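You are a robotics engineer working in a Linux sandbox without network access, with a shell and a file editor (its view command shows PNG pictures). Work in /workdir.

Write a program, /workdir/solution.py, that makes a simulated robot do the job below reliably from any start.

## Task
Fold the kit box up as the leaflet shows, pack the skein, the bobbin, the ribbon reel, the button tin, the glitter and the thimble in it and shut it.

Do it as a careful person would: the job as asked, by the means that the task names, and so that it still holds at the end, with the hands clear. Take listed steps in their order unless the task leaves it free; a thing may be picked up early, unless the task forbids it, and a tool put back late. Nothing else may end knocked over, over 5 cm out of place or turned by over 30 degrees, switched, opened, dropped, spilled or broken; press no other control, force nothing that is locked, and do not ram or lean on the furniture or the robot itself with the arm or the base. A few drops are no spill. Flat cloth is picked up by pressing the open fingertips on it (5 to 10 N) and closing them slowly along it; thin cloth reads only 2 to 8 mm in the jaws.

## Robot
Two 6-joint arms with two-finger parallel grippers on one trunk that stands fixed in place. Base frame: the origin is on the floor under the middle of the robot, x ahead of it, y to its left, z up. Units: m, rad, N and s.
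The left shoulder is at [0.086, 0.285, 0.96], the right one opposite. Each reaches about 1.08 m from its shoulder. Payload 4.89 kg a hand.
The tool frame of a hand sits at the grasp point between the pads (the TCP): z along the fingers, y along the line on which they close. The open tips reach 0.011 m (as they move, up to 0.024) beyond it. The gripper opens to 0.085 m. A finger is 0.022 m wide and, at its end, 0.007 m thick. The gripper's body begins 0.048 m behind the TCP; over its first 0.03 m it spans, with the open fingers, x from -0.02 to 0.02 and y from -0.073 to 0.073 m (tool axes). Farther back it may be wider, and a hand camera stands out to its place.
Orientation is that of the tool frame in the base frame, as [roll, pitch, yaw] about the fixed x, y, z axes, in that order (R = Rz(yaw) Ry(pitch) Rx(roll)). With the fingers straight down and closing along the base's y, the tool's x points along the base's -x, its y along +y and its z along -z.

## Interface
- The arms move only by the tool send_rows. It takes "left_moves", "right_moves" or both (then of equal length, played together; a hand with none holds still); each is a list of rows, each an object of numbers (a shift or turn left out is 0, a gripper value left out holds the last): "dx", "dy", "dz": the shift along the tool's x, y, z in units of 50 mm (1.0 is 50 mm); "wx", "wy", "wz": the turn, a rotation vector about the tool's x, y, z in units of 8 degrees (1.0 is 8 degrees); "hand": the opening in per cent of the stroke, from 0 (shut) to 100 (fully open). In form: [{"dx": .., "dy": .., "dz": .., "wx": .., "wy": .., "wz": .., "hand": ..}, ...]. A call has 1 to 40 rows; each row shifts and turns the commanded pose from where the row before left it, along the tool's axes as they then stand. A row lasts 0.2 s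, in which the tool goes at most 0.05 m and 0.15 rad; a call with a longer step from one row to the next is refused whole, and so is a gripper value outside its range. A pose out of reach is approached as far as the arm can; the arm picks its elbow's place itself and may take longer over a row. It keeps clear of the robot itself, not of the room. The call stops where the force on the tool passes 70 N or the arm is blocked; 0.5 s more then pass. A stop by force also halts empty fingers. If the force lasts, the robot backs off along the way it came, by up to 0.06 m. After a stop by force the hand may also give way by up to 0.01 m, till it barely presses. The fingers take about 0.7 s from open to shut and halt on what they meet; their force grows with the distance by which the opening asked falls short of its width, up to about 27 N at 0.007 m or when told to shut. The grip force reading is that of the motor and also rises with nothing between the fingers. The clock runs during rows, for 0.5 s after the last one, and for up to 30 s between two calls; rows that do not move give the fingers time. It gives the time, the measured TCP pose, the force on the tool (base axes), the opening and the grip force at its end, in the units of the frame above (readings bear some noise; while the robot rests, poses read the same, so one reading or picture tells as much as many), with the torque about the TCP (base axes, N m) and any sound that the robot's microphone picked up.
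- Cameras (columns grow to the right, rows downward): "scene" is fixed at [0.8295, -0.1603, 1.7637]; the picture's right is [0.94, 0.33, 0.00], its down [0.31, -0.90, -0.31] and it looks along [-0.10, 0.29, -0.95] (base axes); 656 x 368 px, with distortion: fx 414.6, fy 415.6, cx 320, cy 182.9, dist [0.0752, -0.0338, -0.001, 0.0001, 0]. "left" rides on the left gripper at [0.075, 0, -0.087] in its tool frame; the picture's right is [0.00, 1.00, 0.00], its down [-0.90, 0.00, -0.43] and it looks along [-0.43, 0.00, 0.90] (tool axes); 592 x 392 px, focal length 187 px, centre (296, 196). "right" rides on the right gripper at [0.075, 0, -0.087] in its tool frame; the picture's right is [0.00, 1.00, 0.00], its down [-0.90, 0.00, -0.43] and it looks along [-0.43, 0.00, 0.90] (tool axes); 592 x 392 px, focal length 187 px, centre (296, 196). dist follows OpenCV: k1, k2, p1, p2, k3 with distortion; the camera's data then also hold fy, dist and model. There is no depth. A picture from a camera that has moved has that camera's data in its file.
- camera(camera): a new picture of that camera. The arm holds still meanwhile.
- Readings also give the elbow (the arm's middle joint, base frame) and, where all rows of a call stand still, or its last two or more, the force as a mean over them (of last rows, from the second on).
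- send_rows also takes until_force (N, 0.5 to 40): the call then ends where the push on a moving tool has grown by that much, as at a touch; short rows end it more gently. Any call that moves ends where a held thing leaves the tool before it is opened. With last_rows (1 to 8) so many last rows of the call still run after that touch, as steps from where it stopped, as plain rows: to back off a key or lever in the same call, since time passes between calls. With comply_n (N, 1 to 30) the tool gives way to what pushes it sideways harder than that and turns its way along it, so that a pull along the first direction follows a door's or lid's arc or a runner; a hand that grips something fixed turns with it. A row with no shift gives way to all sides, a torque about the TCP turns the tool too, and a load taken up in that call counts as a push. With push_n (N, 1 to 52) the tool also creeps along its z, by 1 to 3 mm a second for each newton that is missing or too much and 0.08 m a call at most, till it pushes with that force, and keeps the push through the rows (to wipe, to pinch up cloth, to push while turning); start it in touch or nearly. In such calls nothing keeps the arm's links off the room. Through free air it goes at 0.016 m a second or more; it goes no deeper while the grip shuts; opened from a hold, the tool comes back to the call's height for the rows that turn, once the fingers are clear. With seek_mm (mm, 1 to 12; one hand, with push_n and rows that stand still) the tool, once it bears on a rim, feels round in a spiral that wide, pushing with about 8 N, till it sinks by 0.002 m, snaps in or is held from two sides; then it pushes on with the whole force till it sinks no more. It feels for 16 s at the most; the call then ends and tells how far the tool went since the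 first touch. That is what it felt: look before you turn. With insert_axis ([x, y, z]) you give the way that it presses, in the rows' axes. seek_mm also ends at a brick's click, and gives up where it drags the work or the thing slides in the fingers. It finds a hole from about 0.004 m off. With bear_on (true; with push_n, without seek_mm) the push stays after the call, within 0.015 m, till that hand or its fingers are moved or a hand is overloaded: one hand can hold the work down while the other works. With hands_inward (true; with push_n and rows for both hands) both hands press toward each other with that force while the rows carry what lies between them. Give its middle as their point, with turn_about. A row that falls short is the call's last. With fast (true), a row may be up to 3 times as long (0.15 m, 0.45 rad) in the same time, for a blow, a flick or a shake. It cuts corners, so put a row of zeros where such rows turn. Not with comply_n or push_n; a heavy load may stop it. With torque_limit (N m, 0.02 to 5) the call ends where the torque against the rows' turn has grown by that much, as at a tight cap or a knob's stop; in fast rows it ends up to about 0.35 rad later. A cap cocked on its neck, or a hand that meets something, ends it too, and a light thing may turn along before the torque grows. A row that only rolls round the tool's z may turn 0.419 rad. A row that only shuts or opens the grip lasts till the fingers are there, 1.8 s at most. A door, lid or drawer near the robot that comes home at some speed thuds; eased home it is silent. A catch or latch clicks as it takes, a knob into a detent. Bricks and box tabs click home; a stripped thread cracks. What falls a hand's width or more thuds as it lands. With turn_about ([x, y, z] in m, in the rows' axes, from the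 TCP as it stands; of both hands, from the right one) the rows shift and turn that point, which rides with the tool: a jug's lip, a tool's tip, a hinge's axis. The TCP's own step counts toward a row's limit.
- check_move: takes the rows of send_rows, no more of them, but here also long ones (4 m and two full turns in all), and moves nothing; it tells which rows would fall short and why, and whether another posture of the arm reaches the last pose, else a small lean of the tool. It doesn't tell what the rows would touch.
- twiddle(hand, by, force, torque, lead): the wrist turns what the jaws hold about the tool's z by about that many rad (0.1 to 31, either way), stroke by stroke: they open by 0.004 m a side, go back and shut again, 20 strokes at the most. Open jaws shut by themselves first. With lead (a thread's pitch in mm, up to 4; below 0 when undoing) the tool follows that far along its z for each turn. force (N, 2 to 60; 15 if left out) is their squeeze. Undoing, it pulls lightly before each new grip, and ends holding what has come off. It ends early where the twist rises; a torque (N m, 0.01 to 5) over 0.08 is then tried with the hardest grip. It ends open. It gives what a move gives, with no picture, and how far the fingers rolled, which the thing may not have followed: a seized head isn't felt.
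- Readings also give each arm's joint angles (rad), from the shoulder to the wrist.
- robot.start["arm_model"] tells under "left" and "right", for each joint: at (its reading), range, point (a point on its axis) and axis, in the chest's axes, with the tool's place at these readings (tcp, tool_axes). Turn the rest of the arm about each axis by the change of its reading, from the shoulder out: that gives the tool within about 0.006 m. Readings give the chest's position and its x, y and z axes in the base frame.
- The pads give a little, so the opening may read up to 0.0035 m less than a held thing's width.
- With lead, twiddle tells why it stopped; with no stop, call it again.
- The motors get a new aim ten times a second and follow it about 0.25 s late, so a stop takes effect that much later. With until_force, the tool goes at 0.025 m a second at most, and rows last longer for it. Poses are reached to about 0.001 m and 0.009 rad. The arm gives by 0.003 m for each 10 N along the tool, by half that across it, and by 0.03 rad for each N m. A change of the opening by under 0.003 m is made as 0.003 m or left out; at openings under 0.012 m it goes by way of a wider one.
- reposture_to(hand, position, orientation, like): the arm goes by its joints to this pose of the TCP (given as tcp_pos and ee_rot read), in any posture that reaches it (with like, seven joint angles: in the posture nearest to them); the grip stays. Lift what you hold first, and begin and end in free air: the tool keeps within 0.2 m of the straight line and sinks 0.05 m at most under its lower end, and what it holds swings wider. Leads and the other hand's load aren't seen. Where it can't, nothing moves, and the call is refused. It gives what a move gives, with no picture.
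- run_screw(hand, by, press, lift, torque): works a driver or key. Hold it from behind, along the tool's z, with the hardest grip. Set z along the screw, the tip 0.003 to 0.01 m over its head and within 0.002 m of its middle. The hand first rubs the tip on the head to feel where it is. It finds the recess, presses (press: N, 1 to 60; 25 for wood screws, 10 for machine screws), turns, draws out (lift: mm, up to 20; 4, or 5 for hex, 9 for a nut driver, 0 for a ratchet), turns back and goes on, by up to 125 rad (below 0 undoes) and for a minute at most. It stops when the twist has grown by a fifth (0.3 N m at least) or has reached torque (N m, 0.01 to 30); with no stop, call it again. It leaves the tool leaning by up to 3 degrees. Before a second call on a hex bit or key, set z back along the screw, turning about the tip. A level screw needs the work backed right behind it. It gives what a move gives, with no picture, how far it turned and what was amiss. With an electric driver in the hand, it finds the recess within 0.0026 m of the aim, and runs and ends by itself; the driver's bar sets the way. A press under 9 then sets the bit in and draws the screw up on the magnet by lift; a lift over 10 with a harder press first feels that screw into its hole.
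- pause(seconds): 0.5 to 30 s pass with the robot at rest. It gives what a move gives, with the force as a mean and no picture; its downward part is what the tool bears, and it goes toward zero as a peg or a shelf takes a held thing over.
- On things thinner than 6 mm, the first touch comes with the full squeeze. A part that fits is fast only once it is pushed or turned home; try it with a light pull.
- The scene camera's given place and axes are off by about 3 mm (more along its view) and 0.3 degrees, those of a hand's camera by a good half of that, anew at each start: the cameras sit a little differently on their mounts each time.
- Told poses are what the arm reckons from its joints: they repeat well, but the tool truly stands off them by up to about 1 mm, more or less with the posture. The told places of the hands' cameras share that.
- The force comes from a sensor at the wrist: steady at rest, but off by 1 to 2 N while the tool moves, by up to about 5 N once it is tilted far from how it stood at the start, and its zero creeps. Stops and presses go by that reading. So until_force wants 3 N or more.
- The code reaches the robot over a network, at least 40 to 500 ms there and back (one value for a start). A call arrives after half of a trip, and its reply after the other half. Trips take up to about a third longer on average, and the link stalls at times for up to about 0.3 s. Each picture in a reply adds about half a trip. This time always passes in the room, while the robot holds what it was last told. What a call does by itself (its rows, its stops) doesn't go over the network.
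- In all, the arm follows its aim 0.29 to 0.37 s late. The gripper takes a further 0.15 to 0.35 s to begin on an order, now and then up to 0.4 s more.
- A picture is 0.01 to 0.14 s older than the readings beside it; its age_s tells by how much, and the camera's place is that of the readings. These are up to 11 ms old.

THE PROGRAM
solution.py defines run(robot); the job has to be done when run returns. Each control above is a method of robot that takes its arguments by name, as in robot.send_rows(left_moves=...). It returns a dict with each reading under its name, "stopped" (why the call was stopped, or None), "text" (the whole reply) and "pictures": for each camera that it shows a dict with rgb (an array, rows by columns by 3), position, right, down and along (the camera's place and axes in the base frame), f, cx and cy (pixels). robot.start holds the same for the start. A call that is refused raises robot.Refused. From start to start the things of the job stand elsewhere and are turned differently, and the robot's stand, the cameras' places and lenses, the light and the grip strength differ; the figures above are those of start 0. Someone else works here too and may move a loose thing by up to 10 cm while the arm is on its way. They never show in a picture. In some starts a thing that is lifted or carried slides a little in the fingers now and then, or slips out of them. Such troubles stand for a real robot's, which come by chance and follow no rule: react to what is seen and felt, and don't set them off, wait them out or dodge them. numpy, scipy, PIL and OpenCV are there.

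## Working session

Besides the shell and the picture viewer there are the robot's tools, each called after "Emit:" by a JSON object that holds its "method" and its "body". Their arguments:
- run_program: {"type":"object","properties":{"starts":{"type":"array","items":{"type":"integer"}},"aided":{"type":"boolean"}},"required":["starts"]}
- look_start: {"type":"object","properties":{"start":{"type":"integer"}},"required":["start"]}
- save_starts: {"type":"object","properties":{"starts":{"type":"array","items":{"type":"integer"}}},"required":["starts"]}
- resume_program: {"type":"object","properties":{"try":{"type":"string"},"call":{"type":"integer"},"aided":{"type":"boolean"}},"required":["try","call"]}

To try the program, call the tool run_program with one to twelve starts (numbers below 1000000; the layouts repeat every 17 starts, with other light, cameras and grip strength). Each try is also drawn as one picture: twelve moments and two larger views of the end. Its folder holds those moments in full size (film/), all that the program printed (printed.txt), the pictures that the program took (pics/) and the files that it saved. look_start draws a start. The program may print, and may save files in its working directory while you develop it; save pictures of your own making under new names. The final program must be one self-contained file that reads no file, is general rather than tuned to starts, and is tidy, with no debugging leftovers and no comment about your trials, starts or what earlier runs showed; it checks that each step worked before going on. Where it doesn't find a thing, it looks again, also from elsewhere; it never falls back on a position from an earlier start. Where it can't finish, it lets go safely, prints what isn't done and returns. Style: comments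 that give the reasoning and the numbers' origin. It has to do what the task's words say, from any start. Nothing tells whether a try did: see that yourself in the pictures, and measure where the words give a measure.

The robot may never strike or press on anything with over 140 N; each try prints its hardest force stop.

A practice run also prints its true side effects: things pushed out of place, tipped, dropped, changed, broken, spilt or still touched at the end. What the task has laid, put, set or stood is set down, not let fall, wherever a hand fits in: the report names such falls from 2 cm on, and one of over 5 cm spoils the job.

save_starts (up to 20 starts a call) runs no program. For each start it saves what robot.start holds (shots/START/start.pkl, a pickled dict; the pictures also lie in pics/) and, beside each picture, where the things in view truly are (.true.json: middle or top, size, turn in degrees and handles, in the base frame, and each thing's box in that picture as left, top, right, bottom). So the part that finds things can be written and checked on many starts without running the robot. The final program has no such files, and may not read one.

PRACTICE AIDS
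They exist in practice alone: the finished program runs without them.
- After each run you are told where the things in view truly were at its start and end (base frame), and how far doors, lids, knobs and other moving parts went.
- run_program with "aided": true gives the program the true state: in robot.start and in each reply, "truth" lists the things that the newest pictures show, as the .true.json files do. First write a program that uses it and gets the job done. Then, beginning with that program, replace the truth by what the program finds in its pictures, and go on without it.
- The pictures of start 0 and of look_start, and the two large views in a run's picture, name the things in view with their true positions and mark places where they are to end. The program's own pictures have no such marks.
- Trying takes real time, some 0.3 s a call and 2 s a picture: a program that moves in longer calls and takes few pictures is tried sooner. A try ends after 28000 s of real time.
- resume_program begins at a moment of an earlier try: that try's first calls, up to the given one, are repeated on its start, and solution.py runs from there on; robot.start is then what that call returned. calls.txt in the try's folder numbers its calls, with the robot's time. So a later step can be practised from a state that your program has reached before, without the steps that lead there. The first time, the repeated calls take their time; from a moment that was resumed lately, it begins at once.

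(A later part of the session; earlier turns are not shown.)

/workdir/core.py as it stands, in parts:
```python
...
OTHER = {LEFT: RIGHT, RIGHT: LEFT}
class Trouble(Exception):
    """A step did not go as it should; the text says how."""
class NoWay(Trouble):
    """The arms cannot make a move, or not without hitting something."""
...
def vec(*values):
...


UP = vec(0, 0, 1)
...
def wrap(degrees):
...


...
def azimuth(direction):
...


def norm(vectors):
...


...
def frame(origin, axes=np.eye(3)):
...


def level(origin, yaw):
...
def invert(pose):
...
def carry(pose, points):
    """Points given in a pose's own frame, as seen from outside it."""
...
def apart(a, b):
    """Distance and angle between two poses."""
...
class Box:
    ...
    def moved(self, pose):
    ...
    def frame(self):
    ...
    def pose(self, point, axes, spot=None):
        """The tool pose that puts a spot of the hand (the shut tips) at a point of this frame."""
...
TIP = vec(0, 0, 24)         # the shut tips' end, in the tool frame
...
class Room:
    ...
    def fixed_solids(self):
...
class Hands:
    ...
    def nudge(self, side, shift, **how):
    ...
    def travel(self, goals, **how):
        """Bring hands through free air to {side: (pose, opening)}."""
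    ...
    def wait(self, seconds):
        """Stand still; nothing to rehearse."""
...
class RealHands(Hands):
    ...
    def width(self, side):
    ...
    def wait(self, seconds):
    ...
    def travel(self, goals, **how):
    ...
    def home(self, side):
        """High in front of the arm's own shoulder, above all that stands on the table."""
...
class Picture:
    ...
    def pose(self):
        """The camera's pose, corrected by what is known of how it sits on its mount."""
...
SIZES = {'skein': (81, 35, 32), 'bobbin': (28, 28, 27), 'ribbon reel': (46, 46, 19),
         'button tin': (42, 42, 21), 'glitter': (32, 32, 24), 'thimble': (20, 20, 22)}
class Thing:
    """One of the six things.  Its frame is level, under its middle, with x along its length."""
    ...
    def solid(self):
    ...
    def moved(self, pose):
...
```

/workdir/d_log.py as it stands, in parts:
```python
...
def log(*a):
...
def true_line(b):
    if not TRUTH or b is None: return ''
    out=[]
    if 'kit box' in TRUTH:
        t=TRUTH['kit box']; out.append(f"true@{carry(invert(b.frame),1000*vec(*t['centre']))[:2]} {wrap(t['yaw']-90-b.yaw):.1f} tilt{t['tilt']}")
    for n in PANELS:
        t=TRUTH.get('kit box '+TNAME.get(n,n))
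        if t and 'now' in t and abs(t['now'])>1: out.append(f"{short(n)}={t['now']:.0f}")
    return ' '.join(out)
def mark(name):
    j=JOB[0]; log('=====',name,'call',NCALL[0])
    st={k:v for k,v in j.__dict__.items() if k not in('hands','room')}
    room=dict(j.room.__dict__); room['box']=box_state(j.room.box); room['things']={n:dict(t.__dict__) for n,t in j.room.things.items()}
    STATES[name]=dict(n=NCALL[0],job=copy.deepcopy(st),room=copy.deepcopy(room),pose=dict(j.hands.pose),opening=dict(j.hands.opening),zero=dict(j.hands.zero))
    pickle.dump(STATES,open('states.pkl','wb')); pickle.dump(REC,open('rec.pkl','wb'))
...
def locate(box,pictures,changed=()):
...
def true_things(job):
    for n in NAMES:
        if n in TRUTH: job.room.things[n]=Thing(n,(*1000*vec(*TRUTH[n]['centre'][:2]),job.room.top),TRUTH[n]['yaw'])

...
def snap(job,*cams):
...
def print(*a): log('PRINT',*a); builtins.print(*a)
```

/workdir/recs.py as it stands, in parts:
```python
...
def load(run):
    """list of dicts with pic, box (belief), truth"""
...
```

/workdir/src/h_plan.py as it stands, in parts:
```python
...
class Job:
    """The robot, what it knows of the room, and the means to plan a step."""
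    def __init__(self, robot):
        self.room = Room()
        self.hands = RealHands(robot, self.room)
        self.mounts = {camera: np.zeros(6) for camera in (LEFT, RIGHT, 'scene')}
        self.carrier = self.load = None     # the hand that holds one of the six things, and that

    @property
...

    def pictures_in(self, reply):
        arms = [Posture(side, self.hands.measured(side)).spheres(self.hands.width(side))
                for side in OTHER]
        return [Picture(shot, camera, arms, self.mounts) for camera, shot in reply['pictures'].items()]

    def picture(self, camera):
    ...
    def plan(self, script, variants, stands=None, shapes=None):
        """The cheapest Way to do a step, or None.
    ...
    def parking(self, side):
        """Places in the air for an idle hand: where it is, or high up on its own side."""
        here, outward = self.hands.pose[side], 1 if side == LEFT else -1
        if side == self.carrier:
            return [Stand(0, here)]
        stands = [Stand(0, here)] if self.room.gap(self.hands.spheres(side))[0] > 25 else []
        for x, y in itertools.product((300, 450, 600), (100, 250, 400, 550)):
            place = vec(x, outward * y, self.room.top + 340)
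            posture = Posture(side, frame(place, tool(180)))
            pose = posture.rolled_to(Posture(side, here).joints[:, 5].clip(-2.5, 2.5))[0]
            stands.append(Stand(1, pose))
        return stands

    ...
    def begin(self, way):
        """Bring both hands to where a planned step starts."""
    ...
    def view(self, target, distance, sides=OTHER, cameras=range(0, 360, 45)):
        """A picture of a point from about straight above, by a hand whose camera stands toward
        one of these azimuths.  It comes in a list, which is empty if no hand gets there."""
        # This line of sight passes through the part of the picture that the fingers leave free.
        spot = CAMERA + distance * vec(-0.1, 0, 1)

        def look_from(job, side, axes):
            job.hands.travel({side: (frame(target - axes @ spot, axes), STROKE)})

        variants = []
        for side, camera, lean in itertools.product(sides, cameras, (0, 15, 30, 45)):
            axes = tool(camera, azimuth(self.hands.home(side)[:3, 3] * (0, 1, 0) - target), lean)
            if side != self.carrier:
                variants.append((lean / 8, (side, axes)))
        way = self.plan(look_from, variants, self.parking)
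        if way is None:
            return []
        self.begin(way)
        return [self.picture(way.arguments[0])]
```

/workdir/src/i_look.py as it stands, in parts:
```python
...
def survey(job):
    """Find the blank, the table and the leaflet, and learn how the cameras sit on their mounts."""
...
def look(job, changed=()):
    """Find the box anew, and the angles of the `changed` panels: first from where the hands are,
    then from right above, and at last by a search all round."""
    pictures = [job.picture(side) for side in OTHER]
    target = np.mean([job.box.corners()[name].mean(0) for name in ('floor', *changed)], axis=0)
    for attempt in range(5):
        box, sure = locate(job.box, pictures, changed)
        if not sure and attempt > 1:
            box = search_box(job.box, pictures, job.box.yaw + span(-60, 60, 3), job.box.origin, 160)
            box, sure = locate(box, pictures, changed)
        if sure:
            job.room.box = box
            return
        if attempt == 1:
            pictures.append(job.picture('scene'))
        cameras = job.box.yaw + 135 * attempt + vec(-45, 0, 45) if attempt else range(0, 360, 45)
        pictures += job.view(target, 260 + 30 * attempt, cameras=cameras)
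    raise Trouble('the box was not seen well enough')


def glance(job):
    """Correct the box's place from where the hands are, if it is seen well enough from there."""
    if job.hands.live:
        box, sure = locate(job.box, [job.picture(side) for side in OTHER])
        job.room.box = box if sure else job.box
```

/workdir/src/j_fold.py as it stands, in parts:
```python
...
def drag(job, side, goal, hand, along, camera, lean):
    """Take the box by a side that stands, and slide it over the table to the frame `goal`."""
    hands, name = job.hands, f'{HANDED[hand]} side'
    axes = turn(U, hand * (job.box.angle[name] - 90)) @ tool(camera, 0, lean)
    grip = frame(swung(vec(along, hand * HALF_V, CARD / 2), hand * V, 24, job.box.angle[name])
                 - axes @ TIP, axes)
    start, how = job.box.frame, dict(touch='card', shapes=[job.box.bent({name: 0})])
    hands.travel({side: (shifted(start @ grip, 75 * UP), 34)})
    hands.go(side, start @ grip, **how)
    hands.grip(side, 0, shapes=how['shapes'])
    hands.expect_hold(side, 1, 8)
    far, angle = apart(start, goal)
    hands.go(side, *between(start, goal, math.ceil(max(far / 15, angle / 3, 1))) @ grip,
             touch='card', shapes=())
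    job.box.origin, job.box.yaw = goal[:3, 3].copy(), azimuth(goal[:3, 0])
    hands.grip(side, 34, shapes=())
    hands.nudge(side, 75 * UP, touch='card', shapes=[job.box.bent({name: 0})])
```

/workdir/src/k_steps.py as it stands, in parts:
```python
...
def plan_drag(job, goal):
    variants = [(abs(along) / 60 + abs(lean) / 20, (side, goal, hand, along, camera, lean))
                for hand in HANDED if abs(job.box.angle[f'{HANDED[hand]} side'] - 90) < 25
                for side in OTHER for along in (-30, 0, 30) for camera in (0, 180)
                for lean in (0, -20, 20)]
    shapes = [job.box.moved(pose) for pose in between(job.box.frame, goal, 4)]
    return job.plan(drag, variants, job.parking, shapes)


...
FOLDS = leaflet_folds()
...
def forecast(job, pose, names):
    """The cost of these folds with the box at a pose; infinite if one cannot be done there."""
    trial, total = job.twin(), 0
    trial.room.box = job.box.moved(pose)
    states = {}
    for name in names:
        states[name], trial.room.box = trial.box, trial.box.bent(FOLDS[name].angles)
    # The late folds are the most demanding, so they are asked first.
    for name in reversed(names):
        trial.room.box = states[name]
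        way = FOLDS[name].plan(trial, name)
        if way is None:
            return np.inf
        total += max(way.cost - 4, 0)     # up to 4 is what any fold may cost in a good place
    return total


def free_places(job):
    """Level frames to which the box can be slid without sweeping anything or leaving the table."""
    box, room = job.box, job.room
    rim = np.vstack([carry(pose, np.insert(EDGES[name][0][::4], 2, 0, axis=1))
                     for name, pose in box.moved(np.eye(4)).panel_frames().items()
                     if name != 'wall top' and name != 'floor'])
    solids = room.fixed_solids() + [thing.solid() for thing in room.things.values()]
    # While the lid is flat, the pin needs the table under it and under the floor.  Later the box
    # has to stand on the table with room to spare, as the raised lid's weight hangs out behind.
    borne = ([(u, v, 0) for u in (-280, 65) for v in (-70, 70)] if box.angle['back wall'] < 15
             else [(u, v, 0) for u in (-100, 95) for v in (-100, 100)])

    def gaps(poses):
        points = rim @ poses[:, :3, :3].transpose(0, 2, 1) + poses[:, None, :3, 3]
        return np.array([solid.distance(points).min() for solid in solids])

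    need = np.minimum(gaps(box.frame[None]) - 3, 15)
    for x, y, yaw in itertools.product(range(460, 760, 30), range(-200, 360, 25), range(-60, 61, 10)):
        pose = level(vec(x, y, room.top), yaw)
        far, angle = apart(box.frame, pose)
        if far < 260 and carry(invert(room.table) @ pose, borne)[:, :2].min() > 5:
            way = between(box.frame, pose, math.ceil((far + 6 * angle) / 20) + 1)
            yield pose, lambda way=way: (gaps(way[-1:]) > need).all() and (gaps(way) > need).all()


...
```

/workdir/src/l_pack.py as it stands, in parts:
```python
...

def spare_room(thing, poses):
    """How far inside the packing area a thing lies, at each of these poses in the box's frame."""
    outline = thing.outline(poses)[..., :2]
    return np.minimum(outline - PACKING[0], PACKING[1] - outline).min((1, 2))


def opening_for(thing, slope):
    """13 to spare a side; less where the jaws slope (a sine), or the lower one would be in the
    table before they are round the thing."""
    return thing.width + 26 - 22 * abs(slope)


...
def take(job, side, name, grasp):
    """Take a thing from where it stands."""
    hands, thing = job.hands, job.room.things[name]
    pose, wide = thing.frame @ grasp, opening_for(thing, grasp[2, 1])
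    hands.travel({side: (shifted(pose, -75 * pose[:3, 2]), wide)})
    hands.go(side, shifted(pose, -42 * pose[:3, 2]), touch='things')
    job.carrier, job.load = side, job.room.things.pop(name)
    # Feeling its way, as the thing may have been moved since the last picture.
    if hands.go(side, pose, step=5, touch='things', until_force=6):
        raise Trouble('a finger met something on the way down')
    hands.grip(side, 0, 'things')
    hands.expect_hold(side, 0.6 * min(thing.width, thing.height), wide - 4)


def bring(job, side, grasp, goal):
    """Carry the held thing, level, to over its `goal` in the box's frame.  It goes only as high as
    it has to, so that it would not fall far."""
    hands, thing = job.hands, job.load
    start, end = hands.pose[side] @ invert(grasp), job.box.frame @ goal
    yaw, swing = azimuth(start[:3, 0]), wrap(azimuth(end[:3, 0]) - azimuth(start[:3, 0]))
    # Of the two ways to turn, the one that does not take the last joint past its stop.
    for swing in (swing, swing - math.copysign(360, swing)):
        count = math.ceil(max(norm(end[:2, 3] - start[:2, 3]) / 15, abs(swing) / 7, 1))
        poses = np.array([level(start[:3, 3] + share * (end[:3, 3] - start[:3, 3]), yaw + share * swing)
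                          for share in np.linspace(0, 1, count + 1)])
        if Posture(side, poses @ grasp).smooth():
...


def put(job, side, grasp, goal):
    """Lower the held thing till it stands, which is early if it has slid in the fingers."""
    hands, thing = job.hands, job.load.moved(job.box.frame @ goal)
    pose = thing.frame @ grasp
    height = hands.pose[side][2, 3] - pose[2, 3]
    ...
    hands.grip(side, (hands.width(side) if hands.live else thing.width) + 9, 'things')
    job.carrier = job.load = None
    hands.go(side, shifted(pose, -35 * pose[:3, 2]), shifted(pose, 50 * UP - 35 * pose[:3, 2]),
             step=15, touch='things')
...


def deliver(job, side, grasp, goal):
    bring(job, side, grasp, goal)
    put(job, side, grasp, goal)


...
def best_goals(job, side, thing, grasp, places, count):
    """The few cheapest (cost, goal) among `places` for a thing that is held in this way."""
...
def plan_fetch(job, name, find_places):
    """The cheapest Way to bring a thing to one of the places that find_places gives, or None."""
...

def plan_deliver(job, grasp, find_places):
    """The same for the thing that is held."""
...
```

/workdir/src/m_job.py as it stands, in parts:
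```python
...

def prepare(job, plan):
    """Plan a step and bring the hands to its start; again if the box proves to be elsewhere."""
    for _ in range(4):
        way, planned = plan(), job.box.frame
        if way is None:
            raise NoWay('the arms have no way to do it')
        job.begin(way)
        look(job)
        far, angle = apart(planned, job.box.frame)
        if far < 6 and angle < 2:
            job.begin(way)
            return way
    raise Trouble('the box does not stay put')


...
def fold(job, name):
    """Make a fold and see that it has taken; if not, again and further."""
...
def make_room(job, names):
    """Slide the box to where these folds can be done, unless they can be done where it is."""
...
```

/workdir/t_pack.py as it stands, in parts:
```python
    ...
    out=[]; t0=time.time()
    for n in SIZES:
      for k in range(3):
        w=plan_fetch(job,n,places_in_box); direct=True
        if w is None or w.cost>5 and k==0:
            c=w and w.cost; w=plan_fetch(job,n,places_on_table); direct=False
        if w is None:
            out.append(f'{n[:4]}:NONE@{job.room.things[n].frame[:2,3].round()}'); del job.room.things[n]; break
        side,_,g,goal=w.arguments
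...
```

```bash
cd /workdir && export OMP_NUM_THREADS=1 OPENBLAS_NUM_THREADS=1 && python - <<'E'
p='src/l_pack.py'; s=open(p).read()
s=s.replace('''def spare_room(thing, poses):''','''# A thing in a hand, and the tool's pose in the thing's frame.
Load = collections.namedtuple('Load', 'side thing grasp')


def spare_room(thing, poses):''')
s=s.replace("    job.carrier, job.load = side, job.room.things.pop(name)\n","    job.load = Load(side, job.room.things.pop(name), grasp)\n")
s=s.replace('''def bring(job, side, grasp, goal):''','''def bring(job, goal):''').replace("    hands, thing = job.hands, job.load\n","    hands, (side, thing, grasp) = job.hands, job.load\n")
s=s.replace('''def put(job, side, grasp, goal):''','''def put(job, goal):''').replace('''    hands, thing = job.hands, job.load.moved(job.box.frame @ goal)
''','''    hands, (side, thing, grasp) = job.hands, job.load
    thing = thing.moved(job.box.frame @ goal)
''').replace("    job.carrier = job.load = None\n","    job.load = None\n")
s=s.replace('''def deliver(job, side, grasp, goal):
    bring(job, side, grasp, goal)
    put(job, side, grasp, goal)
''','''def deliver(job, side, goal):
    bring(job, goal)
    put(job, goal)
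''').replace("    deliver(job, side, grasp, goal)\n","    deliver(job, side, goal)\n")
i=s.index('def plan_deliver')
s=s[:i]+'''def plan_pick(job, name):
    """Straight into the box; or, if the hand has to lean too far for that, first nearer to it."""
    direct = plan_fetch(job, name, places_in_box)
    if direct and (direct.cost < 6 or norm(job.room.things[name].frame[:3, 3] - job.box.origin) < 260):
        return direct
    return plan_fetch(job, name, places_on_table) or direct


def plan_deliver(job, finders):
    """A Way to set the held thing down, in the first of these kinds of place that has one."""
    side, thing, grasp = job.load
    for find_places in finders:
        goals = best_goals(job, side, thing, grasp, find_places(job, thing), 30)
        way = job.plan(deliver, [(cost, (side, goal)) for cost, goal in goals], job.parking)
        if way:
            return way
    raise NoWay(f'there is no place for the {thing.name}')


'''
open(p,'w').write(s)
p='src/h_plan.py'; s=open(p).read()
s=s.replace("        self.carrier = self.load = None     # the hand that holds one of the six things, and that\n","        self.load = None        # one of the six things, while a hand holds it\n")
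s=s.replace("        if side == self.carrier:\n","        if self.load and side == self.load.side:\n").replace("            if side != self.carrier:\n","            if not self.load or side != self.load.side:\n")
open(p,'w').write(s)
p='src/k_steps.py'; s=open(p).read()
s=s.replace("    solids = room.fixed_solids() + [thing.solid() for thing in room.things.values()]\n","    solids = room.fixed_solids() + [thing.solid() for thing in room.things.values()\n                                    if not is_packed(job, thing)]\n")
s=s.replace("for side in OTHER for along in (-30, 0, 30) for camera in (0, 180)","for side in OTHER for along in (-45, -25, 0, 25, 45) for camera in (0, 180)")
open(p,'w').write(s)
p='src/l_pack.py'; s=open(p).read()
s=s.replace('''def opening_for(''','''def is_packed(job, thing):
    """Whether a thing lies in the packing area, give or take what pictures can tell."""
    return spare_room(thing, (invert(job.box.frame) @ thing.frame)[None])[0] > -4


def opening_for(''',1)
open(p,'w').write(s)
p='src/j_fold.py'; s=open(p).read()
s=s.replace('''    job.box.origin, job.box.yaw = goal[:3, 3].copy(), azimuth(goal[:3, 0])
''','''    job.place_box(job.box.moved(goal))
''')
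open(p,'w').write(s)
p='src/h_plan.py'; s=open(p).read()
s=s.replace('''    def pictures_in(self''','''    def place_box(self, box):
        """Take the box to be elsewhere, and what is packed in it along with it."""
        change = box.frame @ invert(self.box.frame)
        self.room.things = {name: thing.moved(change @ thing.frame) if is_packed(self, thing) else thing
                            for name, thing in self.room.things.items()}
        self.room.box = box

    def pictures_in(self''')
open(p,'w').write(s)
p='src/i_look.py'; s=open(p).read()
s=s.replace("            job.room.box = box\n            return","            job.place_box(box)\n            return")
s=s.replace('''def glance(job):
    """Correct the box's place from where the hands are, if it is seen well enough from there."""
    if job.hands.live:
        box, sure = locate(job.box, [job.picture(side) for side in OTHER])
        job.room.box = box if sure else job.box
''','''def glance(job, cameras=OTHER):
    """Correct the box's place without moving a hand.  Returns whether it was seen well enough."""
    if not job.hands.live:
        return True
    box, sure = locate(job.box, [job.picture(camera) for camera in cameras])
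    if sure:
        job.place_box(box)
    return sure
''')
open(p,'w').write(s)
p='src/k_steps.py'; s=open(p).read()
s=s.replace("    trial.room.box = job.box.moved(pose)\n","    trial.place_box(job.box.moved(pose))\n")
open(p,'w').write(s)
p='src/m_job.py'; s=open(p).read()
s=s.replace('''def prepare(job, plan):
    """Plan a step and bring the hands to its start; again if the box proves to be elsewhere."""
    for _ in range(4):
        way, planned = plan(), job.box.frame
        if way is None:
            raise NoWay('the arms have no way to do it')
        job.begin(way)
        look(job)
        far, angle = apart(planned, job.box.frame)
        if far < 6 and angle < 2:
            job.begin(way)
            return way
    raise Trouble('the box does not stay put')
''','''def prepare(job, plan, name=None):
    """Plan a step and bring the hands to its start; again if the box, or the thing of this name,
    proves to be elsewhere."""
    def place():
        return job.room.things[name].frame if name else job.box.frame

    for _ in range(4):
        way, planned = plan(), place()
        if way is None:
            raise NoWay('the arms have no way to do it')
        job.begin(way)
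        if name:
            find(job, name, way.arguments[:1])
        else:
            look(job)
        far, angle = apart(planned, place())
        if far < 6 and angle < (6 if name else 2):
            job.begin(way)
            return way
    raise Trouble('it does not stay put')
''')
s=s.rstrip()+'''


def recover(job):
    """After trouble with a thing: raise the hand, and see whether it still holds it."""
    if job.load is None:
        return
    hands, side = job.hands, job.load.side
    hands.wait(1)
    rise = max(job.room.top + 80 - carry(hands.pose[side], TIP)[2], 1)
    if hands.opening[side] or hands.width(side) < 8:
        job.room.things[job.load.thing.name] = job.load.thing.moved(hands.pose[side] @ invert(job.load.grasp))
        job.load = None
    hands.nudge(side, rise * UP, step=15)


def pack(job, name):
    """Put a thing in the box, and see that it lies there."""
    goal = None
    for _ in range(10):
        try:
            if job.load is None:
                find(job, name)
                if is_packed(job, job.room.things[name]):
                    return
                side, _, grasp, goal = prepare(job, lambda: plan_pick(job, name), name).arguments
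                take(job, side, name, grasp)
            # The box is loose too: it is looked at before the way to it, and from right over it.
            planned = job.box.frame
            if not glance(job, ['scene']):
                look(job)
            if goal is None or max(apart(planned, job.box.frame)) > 5:
                way = plan_deliver(job, (places_in_box, places_on_table))
                job.begin(way)
                goal = way.arguments[1]
            bring(job, goal)
            planned = job.box.frame
            glance(job, [job.load.side])
            if max(apart(planned, job.box.frame)) > 8:
                raise Trouble('the box has been moved')
            put(job, goal)
        except Trouble as trouble:
            print(f'The {name} gave trouble: {trouble}')
            recover(job)
        goal = None
    raise Trouble(f'the {name} could not be packed')
'''
open(p,'w').write(s)
p='d_log.py'; s=open(p).read()
s=s.replace("Thing(n,(*1000*vec(*TRUTH[n]['centre'][:2]),job.room.top),TRUTH[n]['yaw'])","Thing(n,level(vec(*1000*vec(*TRUTH[n]['centre'][:2]),job.room.top),TRUTH[n]['yaw'] if n=='skein' else 0))")
s=s.replace("    return ' '.join(out)\ndef mark","""    for n in SIZES:
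        t=TRUTH.get(n)
        if t and (n not in LAST or norm(vec(*t['centre'])-LAST[n]['centre'])>0.004 or t['tilt']!=LAST[n]['tilt']):
            LAST[n]=t; log('    TRUE',n,1000*vec(*t['centre']),'inbox',carry(invert(b.frame),1000*vec(*t['centre'])),'yaw',t['yaw'],'tilt',t['tilt'])
    return ' '.join(out)
LAST={}
def mark""")
s=s.replace("st={k:v for k,v in j.__dict__.items() if k not in('hands','room')}","st={k:v for k,v in j.__dict__.items() if k not in('hands','room','load')}")
open(p,'w').write(s)
E
cat > d_full.py <<'E'
def find(job,name,cams=()):
    for c in cams: job.picture(c)
    if not cams or name not in TRUTH:
        th=job.room.things.get(name)
        job.view(th.frame[:3,3],230) if th else None
    if name not in TRUTH: job.picture('scene')
    t=TRUTH[name]; old=job.room.things.get(name)
    yaw=t['yaw'] if name=='skein' else azimuth(old.frame[:3,0]) if old else 0
    if old and abs(wrap(yaw-azimuth(old.frame[:3,0])))>90: yaw+=180
    job.room.things[name]=Thing(name,level(vec(*1000*vec(*t['centre'][:2]),job.room.top),yaw))
@guarded
def run(robot):
    job=JOB[0]=Job(robot); A=list(FOLDS)
    survey(job); mark('survey')
    snap(job); true_things(job)
    for x,y in ((560,110),(560,300),(780,110),(780,300)):
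        job.view(carry(job.room.table,(x,y,0)),300); true_things(job)
    mark('items')
    fold(job,A[0]); make_room(job,A[1:7]); mark('moved1')
    for n in A[1:7]: fold(job,n); mark(n)
    make_room(job,A[7:11]); mark('moved2')
    for n in A[7:11]: fold(job,n); mark(n)
    for n in SIZES: pack(job,n); mark(n)
    make_room(job,['lid']); mark('moved3')
    fold(job,'lid'); mark('lid')
    job.hands.travel({s:(job.hands.home(s),85) for s in OTHER}); snap(job)
    for c in (0,90,180,270): job.view(job.box.origin+40*UP,230,cameras=[job.box.yaw+c+d for d in(0,-25,25)])
E
python build.py d_log.py d_full.py; cat tmp/f.py
```

```text
import sys; sys.path.insert(0,'/workdir')
import solution as S, fake, numpy as np
S.look=lambda *a:None
S.feel_top=lambda j:740
S.edge_tally=lambda *a:(1,1)
S.RealHands.press=lambda *a:None
S.RealHands.expect_hold=lambda *a:None
fb=S.fit_box; S.fit_box=lambda b,p,*a,**k: fb(b,p[:3],*a,**k)
r=fake.Fake(int(sys.argv[1])); S.run(r); print(r.n,r.pics,r.r['time_s'])
```

Emit:
{"method": "run_program", "body": {"starts": [0,4,9,13], "aided": true}}

```text
start 0: the program ran to its end; ended at 735 s after 440 calls; force stops 1, the hardest at 70 N; side effects: kit skein was dropped, not set down; skein was let fall 6 cm into its place; picture: runs/044_start0/film.png
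truly, at the start (base frame, m): kit box middle [0.626, 0.231, 0.741], turned 103.0 degrees; skein middle [1.079, 0.239, 0.756], turned -86.0 degrees; kit box inside top [0.625, 0.231, 0.743], turned 103.0 degrees; bobbin middle [0.88, 0.362, 0.753], turned 143.0 degrees; ribbon reel middle [1.035, 0.065, 0.749], turned 67.0 degrees; button tin middle [0.951, 0.15, 0.75], turned -91.0 degrees; glitter middle [0.825, 0.07, 0.752], turned -24.0 degrees; thimble middle [1.004, 0.141, 0.751], turned 42.0 degrees; leaflet middle [0.735, 0.502, 0.873], turned 2.0 degrees; kit box left back ear middle [0.544, 0.092, 0.741], turned to 0.0 degrees (shut 90.0, open 0.0); kit box right side middle [0.6, 0.345, 0.741], turned to 0.0 degrees (shut 90.0, open 0.0); kit box left lid wing middle [0.433, 0.077, 0.741], turned to 0.0 degrees (shut 90.0, open 0.0); kit box right front ear middle [0.71, 0.371, 0.741], turned to -0.0 degrees (shut 90.0, open 0.0); kit box right back ear middle [0.491, 0.32, 0.741], turned to 0.0 degrees (shut 90.0, open 0.0); kit box left side middle [0.653, 0.117, 0.741], turned to 0.0 degrees (shut 90.0, open 0.0); kit box front wall middle [0.736, 0.257, 0.741], turned to -0.0 degrees (shut 90.0, open 0.0)
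truly, at the end (base frame, m): kit box middle [0.552, 0.162, 0.741], turned 132.0 degrees; skein middle [0.524, 0.197, 0.759], turned -54.0 degrees; kit box inside top [0.55, 0.161, 0.743], turned 132.0 degrees; bobbin middle [0.561, 0.221, 0.756], turned 96.0 degrees; ribbon reel middle [0.581, 0.119, 0.752], turned 64.0 degrees; button tin middle [0.604, 0.173, 0.753], turned 177.0 degrees; glitter middle [0.522, 0.124, 0.755], turned 3.0 degrees; thimble middle [0.491, 0.158, 0.754], turned -66.0 degrees; kit box lid flap middle [0.467, 0.085, 0.948], turned to 70.6 degrees (shut 90.0, open 0.0); kit box wall top middle [0.613, 0.218, 0.793], turned to 89.0 degrees (shut 90.0, open 0.0); kit box right lid wing middle [0.413, 0.153, 0.863], turned to 90.2 degrees (shut 90.0, open 0.0); kit box lid middle [0.457, 0.076, 0.859], turned to 42.0 degrees (shut 90.0, open 0.0); kit box right side middle [0.49, 0.23, 0.767], turned to 89.2 degrees (shut 90.0, open 0.0); kit box inner wall middle [0.61, 0.216, 0.768], turned to 90.2 degrees (shut 90.0, open 0.0); kit box front wall middle [0.616, 0.22, 0.767], turned to 89.4 degrees (shut 90.0, open 0.0); kit box left lid wing middle [0.53, 0.025, 0.863], turned to 90.4 degrees (shut 90.0, open 0.0)
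truly, parts that move: kit box left back ear turns from 90 (shut) to 0 (open) degrees: 0 at the start, -73 to 160.7 on the way, 89.1 at the end; kit box right side turns from 90 (shut) to 0 (open) degrees: 0 at the start, 0 to 159.9 on the way, 89.2 at the end; kit box left lid wing turns from 90 (shut) to 0 (open) degrees: 0 at the start, -0.1 to 156 on the way, 90.4 at the end; kit box right front ear turns from 90 (shut) to 0 (open) degrees: -0 at the start, -75 to 161.5 on the way, 89.6 at the end; kit box right back ear turns from 90 (shut) to 0 (open) degrees: 0 at the start, -75 to 161.3 on the way, 89.2 at the end; kit box left side turns from 90 (shut) to 0 (open) degrees: 0 at the start, 0 to 159.3 on the way, 89.2 at the end; kit box front wall turns from 90 (shut) to 0 (open) degrees: -0 at the start, -0 to 90.6 on the way, 89.4 at the end; kit box wall top turns from 90 (shut) to 0 (open) degrees: -0 at the start, -0 to 89.2 on the way, 89 at the end
The flap gave trouble: a move was stopped: stopped in row 5 (left hand): the force on the tool passed its limit at 70 N (the readings are from after the stop); the commanded pose is now the measured one
The flap is 52 degrees short
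The skein gave trouble: a move was stopped: stopped in row 2 (left hand): the held thing left the tool; the commanded pose is now the measured one
The lid gave trouble: a move was stopped: stopped in row 7 (left hand): the held thing left the tool; the commanded pose is now the measured one
Could not lift the left hand: a move was stopped: stopped in row 3 (left hand): the held thing left the tool; the commanded pose is now the measured one

start 4: the program ran to its end; ended at 653 s after 396 calls; force stops 0; side effects: kit skein is still touched; kit skein was dropped, not set down; skein was let fall 8 cm into its place; picture: runs/044_start4/film.png
truly, at the start (base frame, m): kit box middle [0.645, 0.358, 0.741], turned 86.0 degrees; skein middle [1.033, 0.342, 0.756], turned 78.0 degrees; kit box inside top [0.644, 0.358, 0.743], turned 86.0 degrees; bobbin middle [1.056, 0.167, 0.753], turned 118.0 degrees; ribbon reel middle [1.073, 0.248, 0.749], turned 145.0 degrees; button tin middle [0.944, 0.434, 0.75], turned -89.0 degrees; glitter middle [0.924, 0.313, 0.752], turned 124.0 degrees; thimble middle [0.986, 0.2, 0.751], turned -18.0 degrees; kit box right back ear middle [0.543, 0.483, 0.741], turned to 0.0 degrees (shut 90.0, open 0.0); kit box right lid wing middle [0.432, 0.481, 0.741], turned to 0.0 degrees (shut 90.0, open 0.0); kit box right side middle [0.654, 0.475, 0.741], turned to 0.0 degrees (shut 90.0, open 0.0); kit box back wall middle [0.534, 0.366, 0.741], turned to -0.0 degrees (shut 90.0, open 0.0); kit box lid middle [0.427, 0.374, 0.741], turned to 0.0 degrees (shut 90.0, open 0.0); kit box left back ear middle [0.525, 0.249, 0.741], turned to 0.0 degrees (shut 90.0, open 0.0); kit box left side middle [0.637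, 0.241, 0.741], turned to 0.0 degrees (shut 90.0, open 0.0); leaflet middle [0.783, 0.642, 0.873], turned 4.0 degrees
truly, at the end (base frame, m): kit box middle [0.636, 0.231, 0.741], turned 89.0 degrees; skein middle [0.635, 0.264, 0.847], turned 89.0 degrees; kit box inside top [0.635, 0.231, 0.743], turned 89.0 degrees; bobbin middle [1.056, 0.167, 0.753], turned 118.0 degrees; ribbon reel middle [1.073, 0.248, 0.749], turned 145.0 degrees; button tin middle [0.944, 0.434, 0.75], turned -89.0 degrees; glitter middle [0.924, 0.313, 0.752], turned 124.0 degrees; thimble middle [0.986, 0.2, 0.751], turned -18.0 degrees; kit box right side middle [0.638, 0.323, 0.767], turned to 89.2 degrees (shut 90.0, open 0.0); kit box wall top middle [0.72, 0.23, 0.793], turned to 89.3 degrees (shut 90.0, open 0.0); kit box right back ear middle [0.555, 0.296, 0.767], turned to 92.9 degrees (shut 90.0, open 0.0); kit box inner wall middle [0.716, 0.23, 0.767], turned to 89.9 degrees (shut 90.0, open 0.0); kit box front wall middle [0.723, 0.23, 0.767], turned to 89.4 degrees (shut 90.0, open 0.0); kit box left lid wing middle [0.438, 0.147, 0.824], turned to 89.9 degrees (shut 90.0, open 0.0); kit box lid flap middle [0.364, 0.236, 0.864], turned to 70.0 degrees (shut 90.0, open 0.0); kit box back wall middle [0.527, 0.233, 0.754], turned to 29.5 degrees (shut 90.0, open 0.0)
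truly, parts that move: kit box right back ear turns from 90 (shut) to 0 (open) degrees: 0 at the start, -75.5 to 161.3 on the way, 92.9 at the end; kit box right lid wing turns from 90 (shut) to 0 (open) degrees: 0 at the start, 0 to 158.9 on the way, 92.3 at the end; kit box right side turns from 90 (shut) to 0 (open) degrees: 0 at the start, 0 to 160 on the way, 89.2 at the end; kit box back wall turns from 90 (shut) to 0 (open) degrees: -0 at the start, -0.2 to 31.4 on the way, 29.5 at the end; kit box lid turns from 90 (shut) to 0 (open) degrees: 0 at the start, -1.5 to 10.4 on the way, -1.5 at the end; kit box left back ear turns from 90 (shut) to 0 (open) degrees: 0 at the start, -74.3 to 160.1 on the way, 90.9 at the end; kit box left side turns from 90 (shut) to 0 (open) degrees: 0 at the start, 0 to 159.7 on the way, 89.2 at the end; kit box right front ear turns from 90 (shut) to 0 (open) degrees: -0 at the start, -75.6 to 161.8 on the way, 89.6 at the end
Traceback (most recent call last):
  File "solution.py", line 2279, in run
    try: f(robot)
         ~^^^^^^^
  File "solution.py", line 2335, in run
    for n in SIZES: pack(job,n); mark(n)
                    ~~~~^^^^^^^
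  File "solution.py", line 2213, in pack
    raise Trouble(f'the {name} could not be packed')
<run_path>.Trouble: the skein could not be packed

start 9: the program ran to its end; ended at 722 s after 419 calls; force stops 2, the hardest at 70 N; side effects: kit skein was dropped, not set down; skein was let fall 9 cm into its place; picture: runs/044_start9/film.png
truly, at the start (base frame, m): kit box middle [0.608, 0.242, 0.741], turned 91.0 degrees; skein middle [0.902, 0.384, 0.756], turned -80.0 degrees; kit box inside top [0.606, 0.242, 0.743], turned 91.0 degrees; bobbin middle [0.948, 0.273, 0.753], turned -152.0 degrees; ribbon reel middle [0.874, 0.151, 0.749], turned 65.0 degrees; button tin middle [0.948, 0.181, 0.75], turned 18.0 degrees; glitter middle [1.005, 0.353, 0.752], turned 11.0 degrees; thimble middle [1.046, 0.108, 0.751], turned -93.0 degrees; leaflet middle [0.737, 0.572, 0.873], turned 8.0 degrees; kit box right side middle [0.606, 0.36, 0.741], turned to 0.0 degrees (shut 90.0, open 0.0); kit box right back ear middle [0.495, 0.358, 0.741], turned to 0.0 degrees (shut 90.0, open 0.0); kit box right front ear middle [0.719, 0.361, 0.741], turned to -0.0 degrees (shut 90.0, open 0.0); kit box right lid wing middle [0.384, 0.346, 0.741], turned to 0.0 degrees (shut 90.0, open 0.0); kit box back wall middle [0.496, 0.241, 0.741], turned to -0.0 degrees (shut 90.0, open 0.0); kit box front wall middle [0.72, 0.244, 0.741], turned to -0.0 degrees (shut 90.0, open 0.0); kit box left back ear middle [0.497, 0.124, 0.741], turned to 0.0 degrees (shut 90.0, open 0.0)
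truly, at the end (base frame, m): kit box inside top [0.556, 0.203, 0.743], turned 132.0 degrees; kit box lid middle [0.552, 0.2, 0.793], turned to 92.0 degrees (shut 90.0, open 0.0); kit box wall top middle [0.62, 0.26, 0.792], turned to 90.8 degrees (shut 90.0, open 0.0); kit box right lid wing middle [0.497, 0.267, 0.773], turned to 90.5 degrees (shut 90.0, open 0.0); kit box right side middle [0.497, 0.273, 0.767], turned to 89.4 degrees (shut 90.0, open 0.0); kit box lid flap middle [0.614, 0.254, 0.772], turned to 87.6 degrees (shut 90.0, open 0.0); kit box inner wall middle [0.617, 0.257, 0.767], turned to 88.4 degrees (shut 90.0, open 0.0); kit box front wall middle [0.622, 0.262, 0.767], turned to 89.4 degrees (shut 90.0, open 0.0); kit box back wall middle [0.492, 0.146, 0.767], turned to 87.6 degrees (shut 90.0, open 0.0); kit box left lid wing middle [0.612, 0.137, 0.773], turned to 90.1 degrees (shut 90.0, open 0.0); kit box left side middle [0.618, 0.136, 0.767], turned to 89.4 degrees (shut 90.0, open 0.0); leaflet middle [0.737, 0.572, 0.873], turned 8.0 degrees
truly, parts that move: kit box right side turns from 90 (shut) to 0 (open) degrees: 0 at the start, 0 to 159.6 on the way, 89.4 at the end; kit box right back ear turns from 90 (shut) to 0 (open) degrees: 0 at the start, -74.2 to 162.2 on the way, 90.3 at the end; kit box right front ear turns from 90 (shut) to 0 (open) degrees: -0 at the start, -74.3 to 161.8 on the way, 89.6 at the end; kit box right lid wing turns from 90 (shut) to 0 (open) degrees: 0 at the start, 0 to 156.3 on the way, 90.5 at the end; kit box back wall turns from 90 (shut) to 0 (open) degrees: -0 at the start, -0.4 to 90.5 on the way, 87.6 at the end; kit box front wall turns from 90 (shut) to 0 (open) degrees: -0 at the start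, -0.1 to 90.6 on the way, 89.4 at the end; kit box left back ear turns from 90 (shut) to 0 (open) degrees: 0 at the start, -74.3 to 158.3 on the way, 89.6 at the end; kit box left side turns from 90 (shut) to 0 (open) degrees: 0 at the start, 0 to 159.7 on the way, 89.4 at the end
The flap gave trouble: a move was stopped: stopped in row 4 (left hand): the force on the tool passed its limit at 70 N (the readings are from after the stop); the commanded pose is now the measured one
The flap is 52 degrees short
The flap gave trouble: a move was stopped: stopped in row 6 (left hand): the force on the tool passed its limit at 70 N (the readings are from after the stop); the commanded pose is now the measured one
The flap is 52 degrees short

start 13: the program ran to its end; ended at 587 s after 280 calls; force stops 0; side effects: kit skein is still touched; picture: runs/044_start13/film.png
truly, at the start (base frame, m): kit box middle [0.631, -0.159, 0.741], turned 12.0 degrees; skein middle [1.062, -0.369, 0.756], turned 163.0 degrees; kit box inside top [0.631, -0.157, 0.743], turned 12.0 degrees; bobbin middle [0.964, -0.472, 0.753], turned 48.0 degrees; ribbon reel middle [0.89, -0.294, 0.749], turned -4.0 degrees; button tin middle [0.827, -0.423, 0.75], turned -144.0 degrees; glitter middle [0.931, -0.394, 0.752], turned 66.0 degrees; thimble middle [0.855, -0.537, 0.751], turned 63.0 degrees; kit box lid middle [0.586, 0.056, 0.741], turned to 0.0 degrees (shut 90.0, open 0.0); kit box left lid wing middle [0.48, 0.037, 0.741], turned to 0.0 degrees (shut 90.0, open 0.0); kit box back wall middle [0.608, -0.049, 0.741], turned to -0.0 degrees (shut 90.0, open 0.0); kit box lid flap middle [0.564, 0.156, 0.741], turned to 0.0 degrees (shut 90.0, open 0.0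); kit box right lid wing middle [0.689, 0.081, 0.741], turned to 0.0 degrees (shut 90.0, open 0.0); kit box left back ear middle [0.494, -0.074, 0.741], turned to 0.0 degrees (shut 90.0, open 0.0); kit box left front ear middle [0.54, -0.293, 0.741], turned to -0.0 degrees (shut 90.0, open 0.0); kit box right back ear middle [0.722, -0.025, 0.741], turned to 0.0 degrees (shut 90.0, open 0.0)
truly, at the end (base frame, m): kit box middle [0.529, -0.179, 0.741], turned 50.0 degrees; skein middle [0.55, -0.152, 0.833], turned -130.0 degrees; kit box inside top [0.527, -0.177, 0.743], turned 50.0 degrees; bobbin middle [0.964, -0.472, 0.753], turned 48.0 degrees; ribbon reel middle [0.89, -0.294, 0.749], turned -4.0 degrees; button tin middle [0.827, -0.423, 0.75], turned -144.0 degrees; glitter middle [0.931, -0.394, 0.752], turned 66.0 degrees; thimble middle [0.855, -0.537, 0.751], turned 63.0 degrees; kit box right side middle [0.587, -0.108, 0.767], turned to 90.2 degrees (shut 90.0, open 0.0); kit box wall top middle [0.593, -0.232, 0.792], turned to 92.5 degrees (shut 90.0, open 0.0); kit box inner wall middle [0.59, -0.229, 0.767], turned to 86.7 degrees (shut 90.0, open 0.0); kit box right back ear middle [0.506, -0.078, 0.767], turned to 93.6 degrees (shut 90.0, open 0.0); kit box front wall middle [0.596, -0.234, 0.767], turned to 89.5 degrees (shut 90.0, open 0.0); kit box back wall middle [0.446, -0.11, 0.756], turned to 34.3 degrees (shut 90.0, open 0.0); kit box left side middle [0.47, -0.249, 0.767], turned to 90.2 degrees (shut 90.0, open 0.0); kit box left back ear middle [0.426, -0.175, 0.767], turned to 93.6 degrees (shut 90.0, open 0.0)
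truly, parts that move: kit box lid turns from 90 (shut) to 0 (open) degrees: 0 at the start, -0.4 to 4.5 on the way, -0.4 at the end; kit box left lid wing turns from 90 (shut) to 0 (open) degrees: 0 at the start, -2.3 to 156.8 on the way, 90.1 at the end; kit box back wall turns from 90 (shut) to 0 (open) degrees: -0 at the start, -0.2 to 34.3 on the way, 34.3 at the end; kit box lid flap turns from 90 (shut) to 0 (open) degrees: 0 at the start, -0.2 to 127.1 on the way, 73.4 at the end; kit box right lid wing turns from 90 (shut) to 0 (open) degrees: 0 at the start, 0 to 159 on the way, 92.7 at the end; kit box left back ear turns from 90 (shut) to 0 (open) degrees: 0 at the start, -73.4 to 161.1 on the way, 93.6 at the end; kit box left front ear turns from 90 (shut) to 0 (open) degrees: -0 at the start, -73.4 to 160.9 on the way, 89.6 at the end; kit box right back ear turns from 90 (shut) to 0 (open) degrees: 0 at the start, -73 to 162.5 on the way, 93.6 at the end
The skein gave trouble: the right jaws read 19 mm, not 19.2 to 57.0
The skein gave trouble: the right jaws read 19 mm, not 19.2 to 85
The skein gave trouble: the right jaws read 19 mm, not 19.2 to 85
The skein gave trouble: the right jaws read 19 mm, not 19.2 to 85
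The skein gave trouble: the right jaws read 19 mm, not 19.2 to 85
The skein gave trouble: the right jaws read 19 mm, not 19.2 to 85
The skein gave trouble: the right jaws read 19 mm, not 19.2 to 85
The skein gave trouble: the right jaws read 19 mm, not 19.2 to 85
The skein gave trouble: the right jaws read 19 mm, not 19.2 to 85
The skein gave trouble: the right jaws read 19 mm, not 19.2 to 85
Traceback (most recent call last):
  File "solution.py", line 2279, in run
    try: f(robot)
         ~^^^^^^^
  File "solution.py", line 2335, in run
    for n in SIZES: pack(job,n); mark(n)
                    ~~~~^^^^^^^
  File "solution.py", line 2213, in pack
    raise Trouble(f'the {name} could not be packed')
<run_path>.Trouble: the skein could not be packed
```

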